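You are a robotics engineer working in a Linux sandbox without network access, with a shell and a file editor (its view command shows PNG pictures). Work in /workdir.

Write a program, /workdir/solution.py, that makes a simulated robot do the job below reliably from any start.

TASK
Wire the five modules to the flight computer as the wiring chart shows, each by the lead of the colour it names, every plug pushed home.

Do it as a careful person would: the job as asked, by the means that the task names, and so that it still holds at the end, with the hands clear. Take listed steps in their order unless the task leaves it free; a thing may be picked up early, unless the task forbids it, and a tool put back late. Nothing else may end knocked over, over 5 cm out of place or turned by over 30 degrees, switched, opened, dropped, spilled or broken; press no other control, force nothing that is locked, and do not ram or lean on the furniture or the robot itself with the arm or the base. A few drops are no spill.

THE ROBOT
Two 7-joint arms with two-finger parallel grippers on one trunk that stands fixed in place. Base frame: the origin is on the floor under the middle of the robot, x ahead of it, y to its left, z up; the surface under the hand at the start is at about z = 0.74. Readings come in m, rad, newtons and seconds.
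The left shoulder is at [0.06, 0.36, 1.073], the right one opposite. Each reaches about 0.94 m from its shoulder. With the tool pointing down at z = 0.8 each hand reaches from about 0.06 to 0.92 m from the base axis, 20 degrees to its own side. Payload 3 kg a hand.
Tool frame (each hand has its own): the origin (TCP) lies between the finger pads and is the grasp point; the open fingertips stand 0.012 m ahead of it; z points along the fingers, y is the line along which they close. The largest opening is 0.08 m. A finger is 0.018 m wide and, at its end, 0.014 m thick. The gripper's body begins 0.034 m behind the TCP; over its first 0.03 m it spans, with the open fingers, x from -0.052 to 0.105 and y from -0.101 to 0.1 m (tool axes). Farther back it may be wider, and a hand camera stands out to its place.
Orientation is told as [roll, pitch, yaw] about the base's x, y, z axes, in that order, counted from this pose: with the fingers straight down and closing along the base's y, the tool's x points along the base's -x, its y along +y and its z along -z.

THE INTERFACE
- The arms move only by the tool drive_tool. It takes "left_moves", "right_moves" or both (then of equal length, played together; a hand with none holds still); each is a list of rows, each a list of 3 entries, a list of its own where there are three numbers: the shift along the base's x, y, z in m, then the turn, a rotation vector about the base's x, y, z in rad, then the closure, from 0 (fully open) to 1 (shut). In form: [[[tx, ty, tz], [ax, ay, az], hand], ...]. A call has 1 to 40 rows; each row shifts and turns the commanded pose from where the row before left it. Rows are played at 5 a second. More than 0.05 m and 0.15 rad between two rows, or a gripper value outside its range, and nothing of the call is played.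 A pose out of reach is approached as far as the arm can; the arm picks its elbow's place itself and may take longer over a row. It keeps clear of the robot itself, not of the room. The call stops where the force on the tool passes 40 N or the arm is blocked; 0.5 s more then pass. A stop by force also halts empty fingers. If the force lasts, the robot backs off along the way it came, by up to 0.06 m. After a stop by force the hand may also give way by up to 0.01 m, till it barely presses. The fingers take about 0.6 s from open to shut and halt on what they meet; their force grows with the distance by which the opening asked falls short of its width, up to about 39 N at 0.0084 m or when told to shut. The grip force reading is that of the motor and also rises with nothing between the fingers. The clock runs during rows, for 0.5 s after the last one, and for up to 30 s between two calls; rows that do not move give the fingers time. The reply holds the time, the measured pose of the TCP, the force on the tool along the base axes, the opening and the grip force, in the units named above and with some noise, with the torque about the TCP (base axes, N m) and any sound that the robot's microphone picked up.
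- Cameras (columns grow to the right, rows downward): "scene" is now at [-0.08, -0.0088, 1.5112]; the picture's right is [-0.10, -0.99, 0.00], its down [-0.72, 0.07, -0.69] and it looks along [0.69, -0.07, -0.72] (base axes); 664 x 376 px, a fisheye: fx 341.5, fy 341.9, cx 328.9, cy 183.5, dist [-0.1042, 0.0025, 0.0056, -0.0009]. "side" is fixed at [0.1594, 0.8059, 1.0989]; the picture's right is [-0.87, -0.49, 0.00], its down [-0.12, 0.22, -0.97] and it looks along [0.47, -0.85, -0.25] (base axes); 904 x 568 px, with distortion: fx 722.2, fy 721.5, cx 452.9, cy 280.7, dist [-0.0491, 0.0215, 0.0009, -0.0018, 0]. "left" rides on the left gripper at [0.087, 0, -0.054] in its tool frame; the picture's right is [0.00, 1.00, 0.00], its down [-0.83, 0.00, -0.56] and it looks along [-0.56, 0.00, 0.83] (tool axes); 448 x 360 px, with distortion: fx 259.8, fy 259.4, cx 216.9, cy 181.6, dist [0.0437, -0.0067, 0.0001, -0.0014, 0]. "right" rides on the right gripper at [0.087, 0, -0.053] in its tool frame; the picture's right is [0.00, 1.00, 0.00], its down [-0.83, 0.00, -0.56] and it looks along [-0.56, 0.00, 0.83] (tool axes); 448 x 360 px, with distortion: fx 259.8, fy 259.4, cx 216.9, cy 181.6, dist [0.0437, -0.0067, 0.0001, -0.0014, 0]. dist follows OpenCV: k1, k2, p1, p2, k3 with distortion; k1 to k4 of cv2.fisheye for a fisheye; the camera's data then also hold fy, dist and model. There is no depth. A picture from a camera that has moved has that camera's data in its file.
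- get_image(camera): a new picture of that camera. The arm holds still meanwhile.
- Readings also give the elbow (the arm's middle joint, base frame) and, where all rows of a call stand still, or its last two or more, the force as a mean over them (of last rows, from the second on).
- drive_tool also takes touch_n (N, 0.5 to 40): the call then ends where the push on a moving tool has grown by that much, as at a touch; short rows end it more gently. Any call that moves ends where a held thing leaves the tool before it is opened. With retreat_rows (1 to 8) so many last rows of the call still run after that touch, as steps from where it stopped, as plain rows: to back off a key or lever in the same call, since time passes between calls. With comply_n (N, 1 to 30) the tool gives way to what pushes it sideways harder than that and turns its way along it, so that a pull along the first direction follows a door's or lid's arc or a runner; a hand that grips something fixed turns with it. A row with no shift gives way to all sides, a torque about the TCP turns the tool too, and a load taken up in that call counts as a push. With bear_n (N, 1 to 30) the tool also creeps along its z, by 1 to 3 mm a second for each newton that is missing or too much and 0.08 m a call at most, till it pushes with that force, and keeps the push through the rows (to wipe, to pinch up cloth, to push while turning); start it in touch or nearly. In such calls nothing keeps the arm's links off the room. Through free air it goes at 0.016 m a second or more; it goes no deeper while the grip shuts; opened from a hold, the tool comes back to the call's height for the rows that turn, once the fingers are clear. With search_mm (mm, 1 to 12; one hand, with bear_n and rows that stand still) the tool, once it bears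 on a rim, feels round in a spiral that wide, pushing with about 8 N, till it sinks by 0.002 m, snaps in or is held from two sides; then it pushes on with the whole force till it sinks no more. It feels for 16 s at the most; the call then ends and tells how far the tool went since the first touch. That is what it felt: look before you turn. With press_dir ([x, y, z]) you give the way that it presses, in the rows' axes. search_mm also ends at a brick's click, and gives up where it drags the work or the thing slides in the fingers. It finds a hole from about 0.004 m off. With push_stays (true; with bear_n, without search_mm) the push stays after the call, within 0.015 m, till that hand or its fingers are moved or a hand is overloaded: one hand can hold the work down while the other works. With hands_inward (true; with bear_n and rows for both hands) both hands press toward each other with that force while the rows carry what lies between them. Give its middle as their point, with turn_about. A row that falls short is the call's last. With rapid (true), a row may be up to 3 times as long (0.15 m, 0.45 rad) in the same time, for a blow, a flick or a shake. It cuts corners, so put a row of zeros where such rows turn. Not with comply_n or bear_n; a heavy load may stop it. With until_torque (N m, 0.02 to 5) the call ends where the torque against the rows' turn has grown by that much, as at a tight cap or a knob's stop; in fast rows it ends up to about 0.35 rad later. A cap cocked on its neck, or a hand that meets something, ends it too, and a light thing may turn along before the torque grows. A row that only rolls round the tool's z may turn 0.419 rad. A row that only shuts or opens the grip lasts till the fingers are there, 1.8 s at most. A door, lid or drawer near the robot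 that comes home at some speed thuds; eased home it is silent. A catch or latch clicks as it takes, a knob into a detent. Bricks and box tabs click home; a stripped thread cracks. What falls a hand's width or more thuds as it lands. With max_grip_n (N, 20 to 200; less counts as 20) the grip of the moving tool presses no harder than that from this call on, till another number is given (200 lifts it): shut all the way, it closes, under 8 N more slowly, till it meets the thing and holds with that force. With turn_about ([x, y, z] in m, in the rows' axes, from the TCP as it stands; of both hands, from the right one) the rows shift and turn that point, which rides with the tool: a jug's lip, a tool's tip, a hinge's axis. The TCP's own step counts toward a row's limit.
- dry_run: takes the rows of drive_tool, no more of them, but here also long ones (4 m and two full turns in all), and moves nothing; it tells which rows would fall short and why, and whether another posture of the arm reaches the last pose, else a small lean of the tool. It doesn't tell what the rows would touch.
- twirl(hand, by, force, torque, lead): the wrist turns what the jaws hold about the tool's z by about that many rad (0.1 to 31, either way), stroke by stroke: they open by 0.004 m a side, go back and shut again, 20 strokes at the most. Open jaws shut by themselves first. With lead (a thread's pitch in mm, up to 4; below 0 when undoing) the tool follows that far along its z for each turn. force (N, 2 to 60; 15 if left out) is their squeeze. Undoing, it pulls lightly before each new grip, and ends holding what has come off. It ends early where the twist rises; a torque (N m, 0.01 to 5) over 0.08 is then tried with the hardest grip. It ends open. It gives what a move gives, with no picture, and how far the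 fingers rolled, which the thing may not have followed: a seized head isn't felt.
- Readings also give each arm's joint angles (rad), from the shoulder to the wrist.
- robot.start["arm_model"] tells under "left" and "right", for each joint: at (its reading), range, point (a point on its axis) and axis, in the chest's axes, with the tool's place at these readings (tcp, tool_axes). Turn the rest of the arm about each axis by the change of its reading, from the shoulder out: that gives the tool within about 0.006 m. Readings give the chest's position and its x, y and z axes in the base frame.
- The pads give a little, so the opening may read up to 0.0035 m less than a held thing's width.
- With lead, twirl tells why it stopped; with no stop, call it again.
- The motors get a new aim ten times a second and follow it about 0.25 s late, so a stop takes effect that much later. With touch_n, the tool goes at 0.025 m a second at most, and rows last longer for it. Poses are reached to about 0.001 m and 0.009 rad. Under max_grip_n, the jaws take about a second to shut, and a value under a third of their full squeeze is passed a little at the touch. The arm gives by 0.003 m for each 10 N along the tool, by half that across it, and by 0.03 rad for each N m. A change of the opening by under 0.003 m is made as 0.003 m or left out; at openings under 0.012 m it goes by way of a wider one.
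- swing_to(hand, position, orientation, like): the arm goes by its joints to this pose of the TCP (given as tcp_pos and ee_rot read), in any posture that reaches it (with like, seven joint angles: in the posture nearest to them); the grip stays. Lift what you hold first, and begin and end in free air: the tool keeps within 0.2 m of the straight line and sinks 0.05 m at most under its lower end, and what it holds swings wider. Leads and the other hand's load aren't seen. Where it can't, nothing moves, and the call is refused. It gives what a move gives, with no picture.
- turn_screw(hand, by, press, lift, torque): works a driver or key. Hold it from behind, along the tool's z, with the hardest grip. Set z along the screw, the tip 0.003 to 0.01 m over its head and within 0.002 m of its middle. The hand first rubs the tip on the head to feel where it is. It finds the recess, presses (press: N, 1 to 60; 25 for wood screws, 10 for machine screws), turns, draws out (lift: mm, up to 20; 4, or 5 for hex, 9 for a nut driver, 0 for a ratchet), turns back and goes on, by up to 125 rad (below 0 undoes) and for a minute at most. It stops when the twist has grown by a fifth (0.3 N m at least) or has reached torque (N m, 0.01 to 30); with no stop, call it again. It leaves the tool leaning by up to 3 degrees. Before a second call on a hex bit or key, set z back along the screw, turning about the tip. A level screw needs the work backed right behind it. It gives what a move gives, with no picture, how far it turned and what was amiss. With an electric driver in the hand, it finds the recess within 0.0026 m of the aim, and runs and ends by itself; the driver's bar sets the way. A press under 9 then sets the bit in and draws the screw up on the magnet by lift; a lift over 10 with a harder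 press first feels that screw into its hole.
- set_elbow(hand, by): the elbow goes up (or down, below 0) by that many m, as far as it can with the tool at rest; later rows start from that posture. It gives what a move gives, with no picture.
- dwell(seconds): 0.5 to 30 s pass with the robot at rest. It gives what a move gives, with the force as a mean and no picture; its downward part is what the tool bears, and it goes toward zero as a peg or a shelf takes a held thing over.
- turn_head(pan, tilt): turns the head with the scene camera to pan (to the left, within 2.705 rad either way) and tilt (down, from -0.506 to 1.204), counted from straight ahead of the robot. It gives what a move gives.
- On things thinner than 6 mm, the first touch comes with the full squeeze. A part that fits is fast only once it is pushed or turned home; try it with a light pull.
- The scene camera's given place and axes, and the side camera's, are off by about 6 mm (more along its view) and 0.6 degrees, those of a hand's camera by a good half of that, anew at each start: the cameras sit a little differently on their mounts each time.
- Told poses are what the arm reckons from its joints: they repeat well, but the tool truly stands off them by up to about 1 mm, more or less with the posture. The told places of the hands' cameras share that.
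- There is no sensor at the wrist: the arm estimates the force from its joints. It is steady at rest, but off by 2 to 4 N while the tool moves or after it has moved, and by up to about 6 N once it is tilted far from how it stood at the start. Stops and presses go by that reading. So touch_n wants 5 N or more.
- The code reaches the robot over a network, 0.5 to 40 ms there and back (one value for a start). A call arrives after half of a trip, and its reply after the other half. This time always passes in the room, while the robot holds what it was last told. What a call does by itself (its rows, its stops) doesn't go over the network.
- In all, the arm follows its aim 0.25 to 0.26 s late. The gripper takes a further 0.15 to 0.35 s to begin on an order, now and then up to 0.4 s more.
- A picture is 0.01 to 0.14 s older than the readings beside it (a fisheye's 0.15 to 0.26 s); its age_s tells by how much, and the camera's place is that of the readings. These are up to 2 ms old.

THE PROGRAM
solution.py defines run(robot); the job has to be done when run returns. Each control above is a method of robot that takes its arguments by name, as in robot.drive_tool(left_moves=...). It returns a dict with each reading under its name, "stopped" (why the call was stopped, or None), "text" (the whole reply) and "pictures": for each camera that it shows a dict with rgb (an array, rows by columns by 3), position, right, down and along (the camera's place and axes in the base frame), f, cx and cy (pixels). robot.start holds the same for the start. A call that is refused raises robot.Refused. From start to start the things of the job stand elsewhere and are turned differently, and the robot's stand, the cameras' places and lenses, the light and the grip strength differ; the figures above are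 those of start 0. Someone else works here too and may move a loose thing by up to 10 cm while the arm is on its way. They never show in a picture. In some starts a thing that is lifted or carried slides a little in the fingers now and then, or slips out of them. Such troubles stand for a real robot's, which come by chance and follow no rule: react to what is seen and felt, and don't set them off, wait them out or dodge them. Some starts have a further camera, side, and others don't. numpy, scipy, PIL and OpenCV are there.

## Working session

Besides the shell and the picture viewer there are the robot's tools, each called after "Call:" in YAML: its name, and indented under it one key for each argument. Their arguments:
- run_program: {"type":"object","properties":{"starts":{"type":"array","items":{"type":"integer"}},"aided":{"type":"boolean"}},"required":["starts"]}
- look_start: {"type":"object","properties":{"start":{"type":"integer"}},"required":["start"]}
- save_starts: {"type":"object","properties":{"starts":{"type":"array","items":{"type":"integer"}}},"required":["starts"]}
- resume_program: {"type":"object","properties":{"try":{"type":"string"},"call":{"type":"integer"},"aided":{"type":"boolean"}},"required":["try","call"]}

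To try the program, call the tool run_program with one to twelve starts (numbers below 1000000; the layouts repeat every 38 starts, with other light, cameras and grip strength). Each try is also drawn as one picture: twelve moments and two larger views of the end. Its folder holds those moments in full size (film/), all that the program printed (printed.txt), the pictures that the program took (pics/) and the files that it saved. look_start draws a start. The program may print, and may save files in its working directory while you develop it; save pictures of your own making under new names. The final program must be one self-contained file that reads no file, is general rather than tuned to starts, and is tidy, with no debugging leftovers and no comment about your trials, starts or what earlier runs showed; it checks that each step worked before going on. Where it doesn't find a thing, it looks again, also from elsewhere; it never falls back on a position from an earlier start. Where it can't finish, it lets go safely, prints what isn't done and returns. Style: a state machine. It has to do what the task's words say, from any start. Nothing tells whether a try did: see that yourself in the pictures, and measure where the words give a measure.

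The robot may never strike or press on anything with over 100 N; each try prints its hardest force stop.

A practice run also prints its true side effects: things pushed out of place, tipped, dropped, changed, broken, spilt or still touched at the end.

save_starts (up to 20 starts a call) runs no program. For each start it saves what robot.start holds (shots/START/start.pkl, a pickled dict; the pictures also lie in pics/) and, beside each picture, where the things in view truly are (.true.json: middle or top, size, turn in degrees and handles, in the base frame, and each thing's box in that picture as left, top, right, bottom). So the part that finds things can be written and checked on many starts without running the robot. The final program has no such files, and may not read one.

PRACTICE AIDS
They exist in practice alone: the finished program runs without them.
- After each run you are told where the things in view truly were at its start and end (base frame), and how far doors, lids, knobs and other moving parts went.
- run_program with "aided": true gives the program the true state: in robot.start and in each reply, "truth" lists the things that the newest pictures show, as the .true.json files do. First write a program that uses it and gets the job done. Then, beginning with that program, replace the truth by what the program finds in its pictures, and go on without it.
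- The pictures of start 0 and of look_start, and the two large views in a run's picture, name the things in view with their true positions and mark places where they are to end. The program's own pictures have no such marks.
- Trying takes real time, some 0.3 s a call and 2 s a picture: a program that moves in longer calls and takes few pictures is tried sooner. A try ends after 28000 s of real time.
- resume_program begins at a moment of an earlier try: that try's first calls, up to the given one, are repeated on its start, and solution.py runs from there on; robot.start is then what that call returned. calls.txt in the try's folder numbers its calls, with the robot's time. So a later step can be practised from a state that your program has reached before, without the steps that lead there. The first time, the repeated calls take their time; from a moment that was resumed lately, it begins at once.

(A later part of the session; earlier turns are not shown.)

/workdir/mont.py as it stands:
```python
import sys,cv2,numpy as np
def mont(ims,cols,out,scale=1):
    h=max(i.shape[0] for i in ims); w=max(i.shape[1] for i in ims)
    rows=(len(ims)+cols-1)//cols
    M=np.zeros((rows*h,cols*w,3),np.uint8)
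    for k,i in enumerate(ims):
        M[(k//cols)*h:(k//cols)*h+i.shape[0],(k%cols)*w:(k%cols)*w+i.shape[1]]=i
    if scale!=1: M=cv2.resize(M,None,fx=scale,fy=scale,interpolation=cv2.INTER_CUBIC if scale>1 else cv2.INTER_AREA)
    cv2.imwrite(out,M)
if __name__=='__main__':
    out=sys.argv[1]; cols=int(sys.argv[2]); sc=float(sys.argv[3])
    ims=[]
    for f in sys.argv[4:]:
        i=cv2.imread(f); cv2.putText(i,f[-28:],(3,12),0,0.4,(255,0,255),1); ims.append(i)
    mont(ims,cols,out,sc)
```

View /workdir/v/a.png

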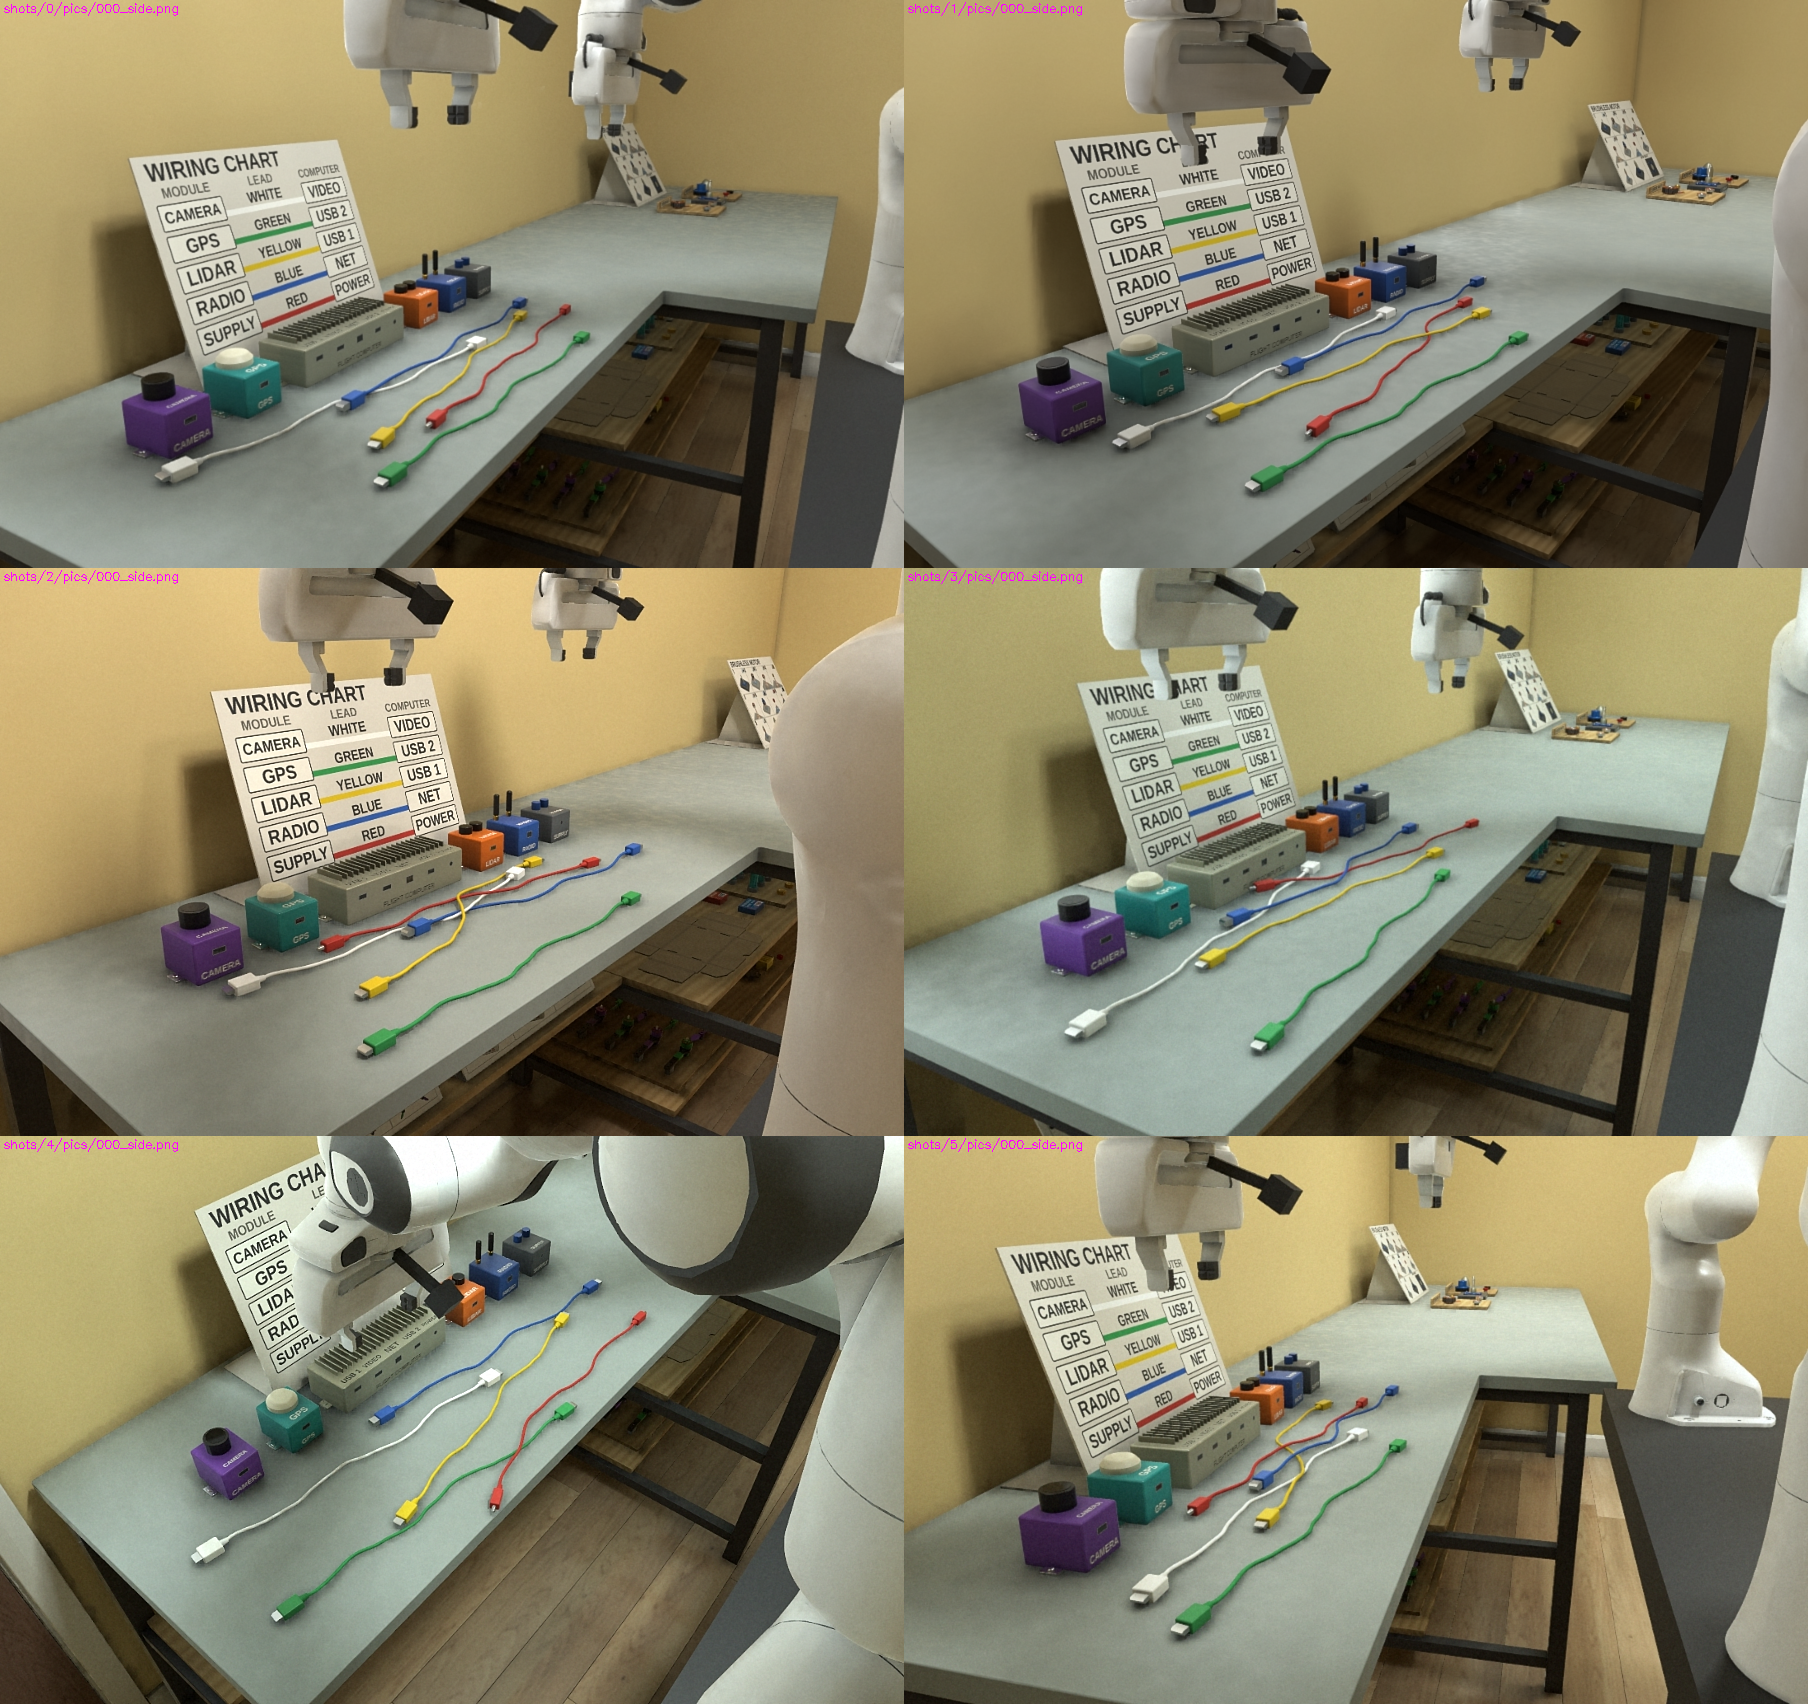

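View /workdir/v/b.png

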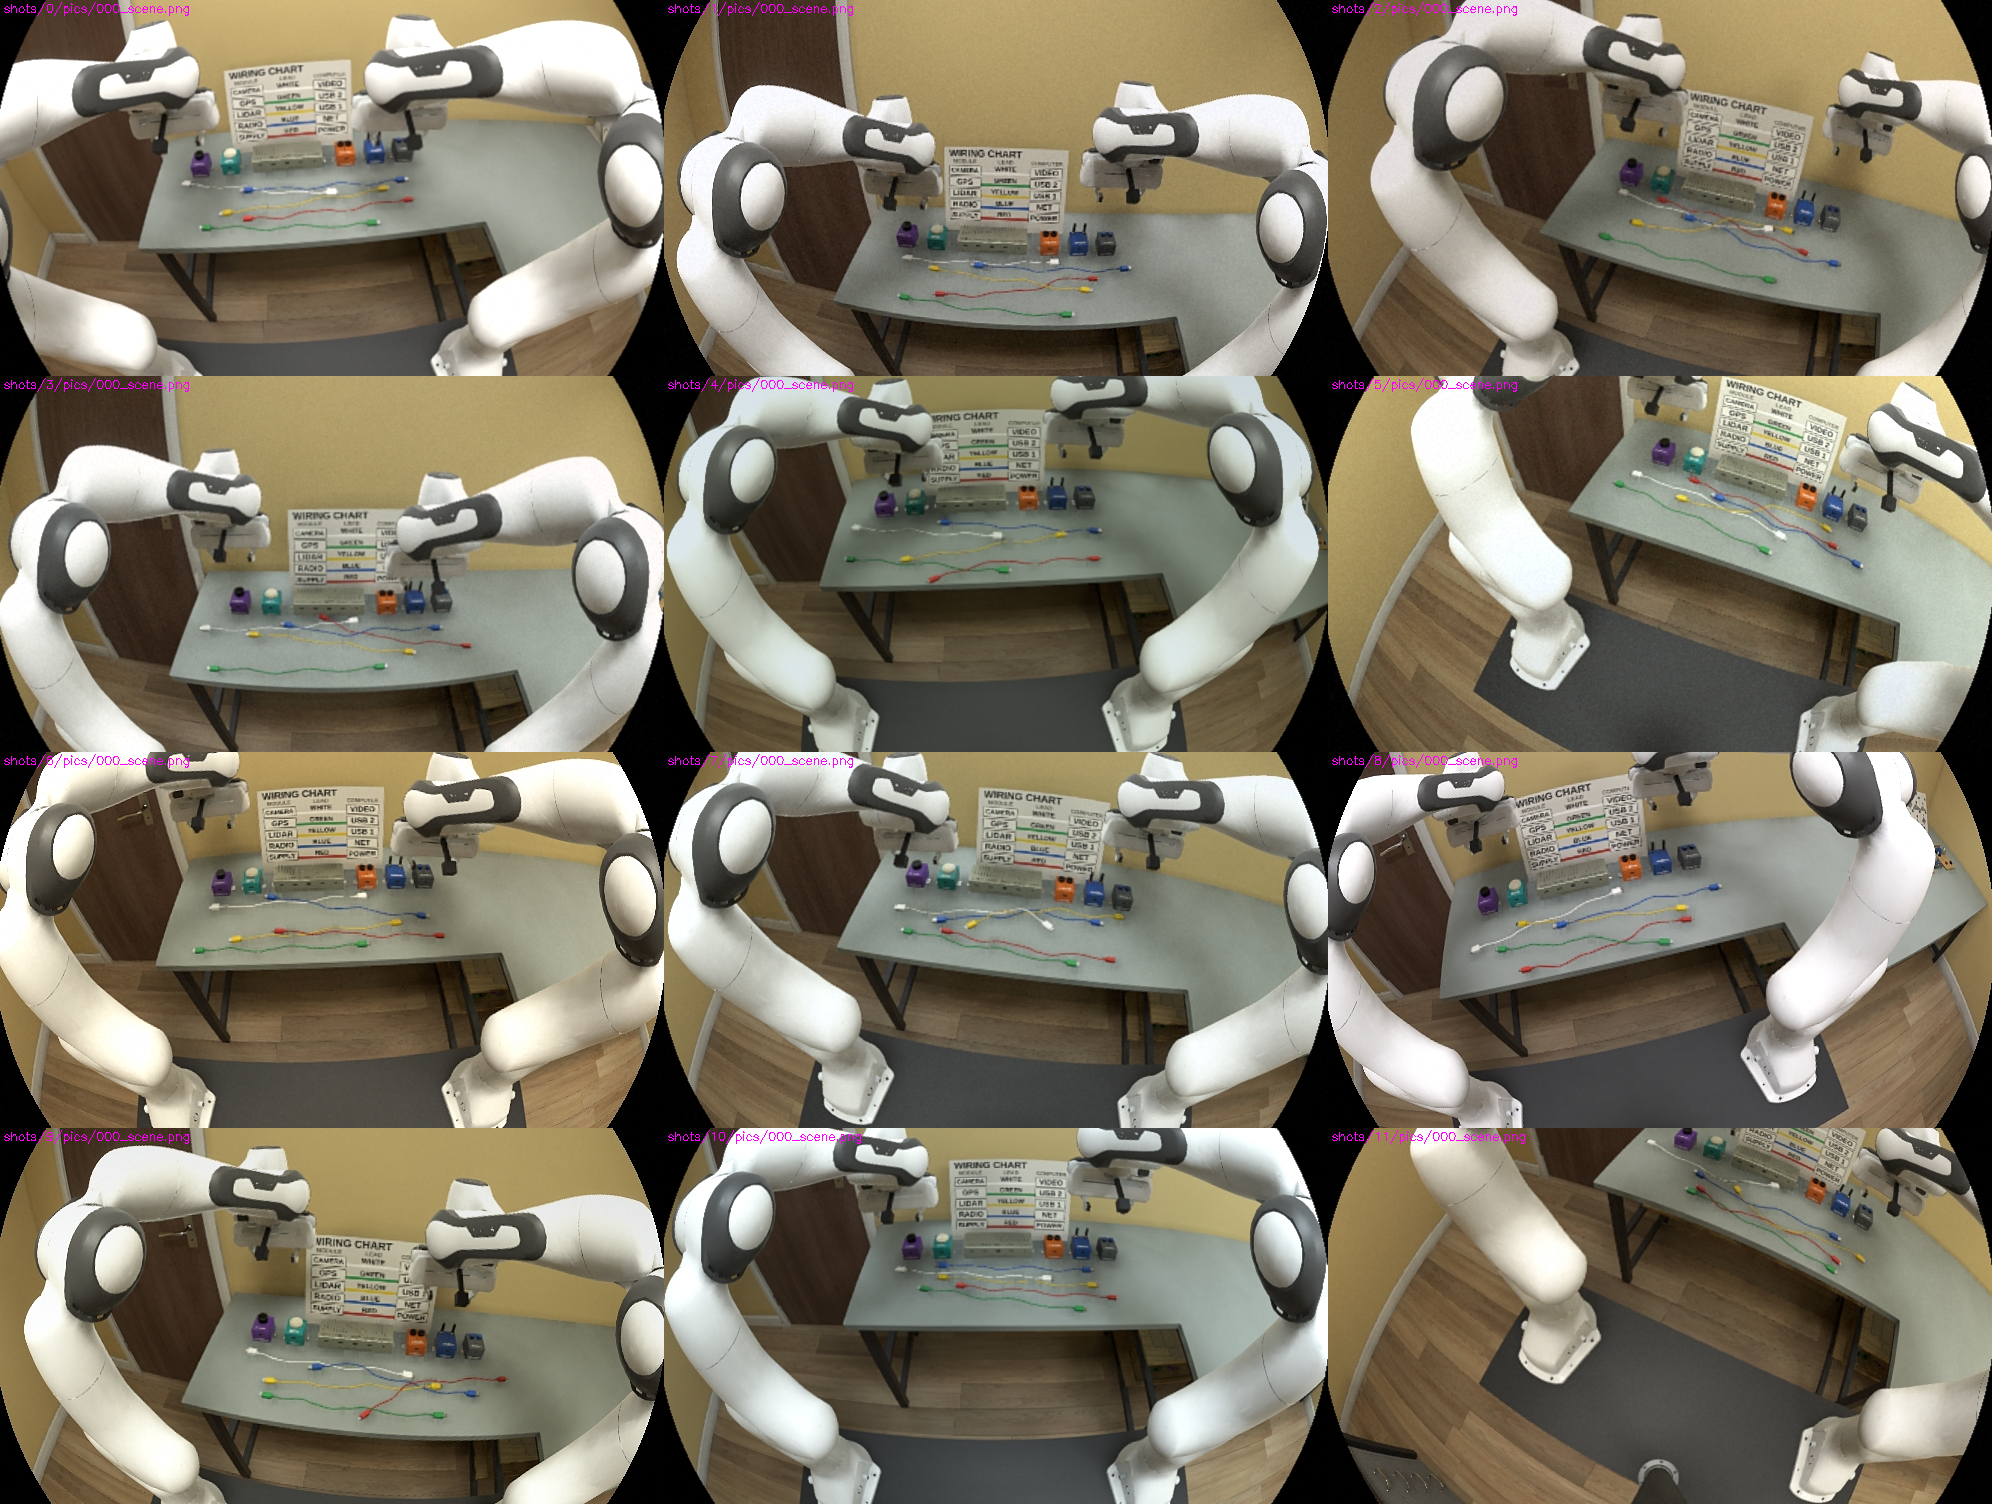

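```bash
cd /workdir; cat > c.py <<'E'
import pickle,cv2,numpy as np,json
from mont import mont
def project(p,P):
    P=np.atleast_2d(P)-p['position']
    C=np.stack([P@p['right'],P@p['down'],P@p['along']],1)
    K=np.array([[p['f'],0,p['cx']],[0,p['fy'],p['cy']],[0,0,1]])
    if p['model']=='fisheye':
        return cv2.fisheye.projectPoints(C.reshape(-1,1,3),np.zeros(3),np.zeros(3),K,np.array(p['dist'],float))[0].reshape(-1,2)
    return cv2.projectPoints(C,np.zeros(3),np.zeros(3),K,np.array(p['dist'],float))[0].reshape(-1,2)
ims=[]
for s in range(38):
    d=pickle.load(open(f'shots/{s}/start.pkl','rb'))
    p=d['pictures'].get('side')
    print(s,list(d['pictures']),d['left_tcp_pos'],d['left_ee_rot'],d['right_tcp_pos'],d['right_ee_rot'],{k:v['rgb'].shape[:2] for k,v in d['pictures'].items()},d['pictures']['left']['f'],d['chest position'] if 'chest position' in d else '')
    if p is None: continue
    u=project(p,[[0.8,0,0.84]])[0]
    im=cv2.cvtColor(p['rgb'],cv2.COLOR_RGB2BGR)
    im=cv2.getRectSubPix(im,(330,280),tuple(map(float,u)))
    cv2.putText(im,str(s),(3,15),0,0.6,(255,0,255),2)
    ims.append(im)
mont(ims,6,'v/a.png')
E
python3 c.py
```

```text
0 ['scene', 'right', 'left', 'side'] [0.4861, 0.2515, 1.088] [0.0, 0.0, 0.0] [0.4768, -0.2193, 1.0571] [0.0, 0.0, 0.0] {'scene': (376, 664), 'right': (360, 448), 'left': (360, 448), 'side': (568, 904)} 259.8 [0.0, 0.0001, 1.0729]
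1 ['scene', 'right', 'left', 'side'] [0.5832, 0.2888, 1.0472] [0.0, 0.0, 0.002] [0.5738, -0.2335, 1.0965] [0.0, 0.002, 0.002] {'scene': (376, 664), 'right': (360, 448), 'left': (360, 448), 'side': (568, 904)} 259.8 [0.0002, 0.0002, 1.0731]
2 ['scene', 'right', 'left', 'side'] [0.5624, 0.2759, 1.0667] [0.0, 0.0, 0.002] [0.6455, -0.2541, 1.0709] [0.0, 0.0, 0.0] {'scene': (376, 664), 'right': (360, 448), 'left': (360, 448), 'side': (568, 904)} 259.8 [0.0002, 0.0, 1.073]
3 ['scene', 'right', 'left', 'side'] [0.6263, 0.2318, 1.0508] [0.0, 0.0, 0.002] [0.5498, -0.2392, 1.0203] [0.0, 0.0, 0.002] {'scene': (376, 664), 'right': (360, 448), 'left': (360, 448), 'side': (568, 904)} 259.8 [-0.0001, -0.0001, 1.0729]
4 ['scene', 'right', 'left', 'side'] [0.5994, 0.1897, 1.0016] [0.0, 0.0, 0.0] [0.5962, -0.2507, 1.066] [0.0, 0.0, 0.002] {'scene': (376, 664), 'right': (360, 448), 'left': (360, 448), 'side': (568, 904)} 259.8 [0.0, 0.0001, 1.073]
5 ['scene', 'right', 'left', 'side'] [0.6018, 0.2849, 1.0146] [0.002, 0.0, -0.002] [0.4581, -0.2326, 1.08] [0.0, 0.0, 0.0] {'scene': (376, 664), 'right': (360, 448), 'left': (360, 448), 'side': (568, 904)} 259.8 [0.0001, -0.0001, 1.073]
6 ['scene', 'right', 'left', 'side'] [0.6235, 0.2616, 1.0916] [0.0, 0.0, 0.0] [0.4962, -0.2576, 1.0396] [0.0, 0.0, 0.0] {'scene': (376, 664), 'right': (360, 448), 'left': (360, 448), 'side': (568, 904)} 259.8 [-0.0001, -0.0001, 1.0731]
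7 ['scene', 'right', 'left', 'side'] [0.5174, 0.2812, 1.0061] [0.0, -0.002, 0.0] [0.544, -0.2415, 1.056] [0.0, 0.0, 0.0] {'scene': (376, 664), 'right': (360, 448), 'left': (360, 448), 'side': (568, 904)} 259.8 [-0.0, 0.0001, 1.073]
8 ['scene', 'right', 'left', 'side'] [0.638, 0.227, 1.0383] [0.0, 0.0, 0.0] [0.6109, -0.2519, 1.0596] [0.0, 0.0, 0.0] {'scene': (376, 664), 'right': (360, 448), 'left': (360, 448), 'side': (568, 904)} 259.8 [-0.0, 0.0, 1.0729]
9 ['scene', 'right', 'left', 'side'] [0.6052, 0.2408, 1.087] [-0.002, 0.0, 0.003] [0.5318, -0.1788, 1.0623] [0.0, 0.0, 0.0] {'scene': (376, 664), 'right': (360, 448), 'left': (360, 448), 'side': (568, 904)} 259.8 [-0.0, 0.0, 1.0729]
10 ['scene', 'right', 'left', 'side'] [0.6125, 0.2338, 1.0392] [0.0, 0.0, 0.0] [0.5614, -0.261, 1.1065] [0.0, 0.0, 0.0] {'scene': (376, 664), 'right': (360, 448), 'left': (360, 448), 'side': (568, 904)} 259.8 [0.0, -0.0, 1.073]
11 ['scene', 'right', 'left', 'side'] [0.5434, 0.2074, 1.0549] [0.0, 0.0, 0.0] [0.5509, -0.2245, 1.0487] [0.002, -0.002, -0.002] {'scene': (376, 664), 'right': (360, 448), 'left': (360, 448), 'side': (568, 904)} 259.8 [0.0, 0.0, 1.0729]
12 ['scene', 'right', 'left', 'side'] [0.6075, 0.2081, 1.0917] [0.0, 0.0, 0.0] [0.4919, -0.2605, 1.075] [0.0, -0.002, 0.002] {'scene': (376, 664), 'right': (360, 448), 'left': (360, 448), 'side': (568, 904)} 259.8 [-0.0001, 0.0001, 1.073]
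13 ['scene', 'right', 'left', 'side'] [0.6065, 0.1828, 1.0247] [0.0, 0.0, 0.0] [0.5453, -0.2754, 1.0471] [0.0, 0.0, 0.0] {'scene': (376, 664), 'right': (360, 448), 'left': (360, 448), 'side': (568, 904)} 259.8 [0.0002, 0.0002, 1.0731]
14 ['scene', 'right', 'left', 'side'] [0.5783, 0.2885, 1.1023] [0.0, 0.0, 0.0] [0.5408, -0.2328, 1.098] [0.0, 0.0, 0.0] {'scene': (376, 664), 'right': (360, 448), 'left': (360, 448), 'side': (568, 904)} 259.8 [0.0002, 0.0, 1.0729]
15 ['scene', 'right', 'left', 'side'] [0.5725, 0.1651, 1.0303] [0.0, 0.0, 0.002] [0.4772, -0.289, 1.0486] [0.0, 0.0, 0.0] {'scene': (376, 664), 'right': (360, 448), 'left': (360, 448), 'side': (568, 904)} 259.8 [-0.0001, 0.0, 1.073]
16 ['scene', 'right', 'left', 'side'] [0.6183, 0.249, 1.0184] [0.0, 0.0, 0.0] [0.5577, -0.2776, 1.0216] [0.0, -0.002, 0.0] {'scene': (376, 664), 'right': (360, 448), 'left': (360, 448), 'side': (568, 904)} 259.8 [0.0001, 0.0001, 1.073]
17 ['scene', 'right', 'left', 'side'] [0.4753, 0.2413, 1.1053] [0.0, -0.002, 0.002] [0.6254, -0.1924, 1.0649] [0.0, 0.0, -0.002] {'scene': (376, 664), 'right': (360, 448), 'left': (360, 448), 'side': (568, 904)} 259.8 [0.0001, -0.0002, 1.0731]
18 ['scene', 'right', 'left', 'side'] [0.5069, 0.1896, 1.0526] [0.0, 0.001, 0.0] [0.4738, -0.2658, 1.0312] [0.0, 0.002, 0.001] {'scene': (376, 664), 'right': (360, 448), 'left': (360, 448), 'side': (568, 904)} 259.8 [-0.0001, 0.0, 1.0732]
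19 ['scene', 'right', 'left', 'side'] [0.6823, 0.1429, 1.0747] [0.0, 0.0, 0.0] [0.4836, -0.3147, 1.0285] [0.0, 0.0, 0.001] {'scene': (376, 664), 'right': (360, 448), 'left': (360, 448), 'side': (568, 904)} 259.8 [-0.0001, -0.0, 1.0731]
20 ['scene', 'right', 'left', 'side'] [0.4841, 0.2193, 1.0862] [0.0, 0.0, 0.0] [0.5814, -0.2501, 1.0307] [0.0, 0.002, 0.003] {'scene': (376, 664), 'right': (360, 448), 'left': (360, 448), 'side': (568, 904)} 259.8 [-0.0002, 0.0001, 1.0731]
21 ['scene', 'right', 'left', 'side'] [0.5324, 0.3299, 1.0488] [0.0, 0.0, 0.0] [0.5867, -0.1654, 1.0466] [0.0, 0.0, 0.0] {'scene': (376, 664), 'right': (360, 448), 'left': (360, 448), 'side': (568, 904)} 259.8 [0.0, 0.0002, 1.073]
22 ['scene', 'right', 'left', 'side'] [0.5037, 0.2451, 1.0637] [0.0, 0.0, 0.0] [0.6788, -0.1685, 1.0133] [0.0, 0.0, 0.0] {'scene': (376, 664), 'right': (360, 448), 'left': (360, 448), 'side': (568, 904)} 259.8 [-0.0001, 0.0001, 1.0731]
23 ['scene', 'right', 'left', 'side'] [0.5657, 0.2717, 1.0616] [0.0, 0.0, 0.0] [0.4982, -0.2297, 1.0907] [0.0, 0.0, 0.0] {'scene': (376, 664), 'right': (360, 448), 'left': (360, 448), 'side': (568, 904)} 259.8 [-0.0, 0.0001, 1.073]
24 ['scene', 'right', 'left', 'side'] [0.5161, 0.222, 1.0957] [0.0, 0.0, 0.0] [0.4863, -0.2155, 1.078] [0.0, -0.002, 0.002] {'scene': (376, 664), 'right': (360, 448), 'left': (360, 448), 'side': (568, 904)} 259.8 [0.0001, -0.0001, 1.073]
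25 ['scene', 'right', 'left', 'side'] [0.4905, 0.3208, 1.0141] [0.0, 0.0, 0.002] [0.5125, -0.2214, 1.0184] [0.004, -0.002, 0.0] {'scene': (376, 664), 'right': (360, 448), 'left': (360, 448), 'side': (568, 904)} 259.8 [0.0, 0.0001, 1.0729]
26 ['scene', 'right', 'left', 'side'] [0.6285, 0.2626, 1.1014] [0.002, 0.002, -0.002] [0.526, -0.2284, 1.0188] [-0.001, 0.0, 0.0] {'scene': (376, 664), 'right': (360, 448), 'left': (360, 448), 'side': (568, 904)} 259.8 [-0.0001, -0.0001, 1.073]
27 ['scene', 'right', 'left', 'side'] [0.6421, 0.2094, 1.0596] [0.0, 0.0, 0.0] [0.6082, -0.2137, 1.0023] [-0.002, 0.002, 0.0] {'scene': (376, 664), 'right': (360, 448), 'left': (360, 448), 'side': (568, 904)} 259.8 [0.0001, 0.0001, 1.0729]
28 ['scene', 'right', 'left', 'side'] [0.5864, 0.2259, 1.0853] [0.0, 0.0, 0.0] [0.5497, -0.2452, 1.0589] [0.0, 0.0, -0.001] {'scene': (376, 664), 'right': (360, 448), 'left': (360, 448), 'side': (568, 904)} 259.8 [0.0, -0.0001, 1.0731]
29 ['scene', 'right', 'left', 'side'] [0.66, 0.1777, 1.0905] [0.0, 0.0, 0.0] [0.4763, -0.2167, 1.0907] [0.0, 0.002, 0.0] {'scene': (376, 664), 'right': (360, 448), 'left': (360, 448), 'side': (568, 904)} 259.8 [-0.0002, -0.0001, 1.0731]
30 ['scene', 'right', 'left', 'side'] [0.5755, 0.2431, 1.081] [0.002, 0.0, 0.002] [0.5318, -0.2525, 1.0223] [0.0, 0.0, 0.0] {'scene': (376, 664), 'right': (360, 448), 'left': (360, 448), 'side': (568, 904)} 259.8 [0.0001, 0.0, 1.073]
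31 ['scene', 'right', 'left', 'side'] [0.5869, 0.3379, 1.0031] [0.0, -0.002, 0.0] [0.5518, -0.1571, 1.0461] [0.0, 0.0, 0.002] {'scene': (376, 664), 'right': (360, 448), 'left': (360, 448), 'side': (568, 904)} 259.8 [0.0, 0.0, 1.073]
32 ['scene', 'right', 'left', 'side'] [0.567, 0.3572, 1.0587] [0.0, 0.0, 0.0] [0.6217, -0.1415, 1.0777] [0.0, 0.0, 0.0] {'scene': (376, 664), 'right': (360, 448), 'left': (360, 448), 'side': (568, 904)} 259.8 [0.0, 0.0001, 1.0729]
33 ['scene', 'right', 'left', 'side'] [0.4726, 0.2178, 1.017] [0.0, 0.0, 0.0] [0.5255, -0.1916, 1.1051] [0.0, 0.0, 0.0] {'scene': (376, 664), 'right': (360, 448), 'left': (360, 448), 'side': (568, 904)} 259.8 [-0.0003, 0.0, 1.0731]
34 ['scene', 'right', 'left', 'side'] [0.5584, 0.2204, 1.0492] [0.0, -0.002, 0.0] [0.5576, -0.2224, 1.1061] [0.0, -0.002, -0.002] {'scene': (376, 664), 'right': (360, 448), 'left': (360, 448), 'side': (568, 904)} 259.8 [0.0, -0.0003, 1.073]
35 ['scene', 'right', 'left', 'side'] [0.4808, 0.2074, 1.1101] [0.0, 0.0, 0.0] [0.462, -0.2249, 1.0154] [0.0, 0.0, 0.0] {'scene': (376, 664), 'right': (360, 448), 'left': (360, 448), 'side': (568, 904)} 259.8 [-0.0001, 0.0001, 1.073]
36 ['scene', 'right', 'left', 'side'] [0.5194, 0.209, 1.0544] [0.0, 0.002, -0.002] [0.5583, -0.2507, 1.0181] [0.0, 0.0, 0.002] {'scene': (376, 664), 'right': (360, 448), 'left': (360, 448), 'side': (568, 904)} 259.8 [-0.0001, -0.0001, 1.0729]
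37 ['scene', 'right', 'left', 'side'] [0.5211, 0.242, 1.0936] [0.0, -0.002, 0.0] [0.6395, -0.163, 1.092] [0.0, 0.0, 0.002] {'scene': (376, 664), 'right': (360, 448), 'left': (360, 448), 'side': (568, 904)} 259.8 [-0.0001, -0.0001, 1.0731]
```

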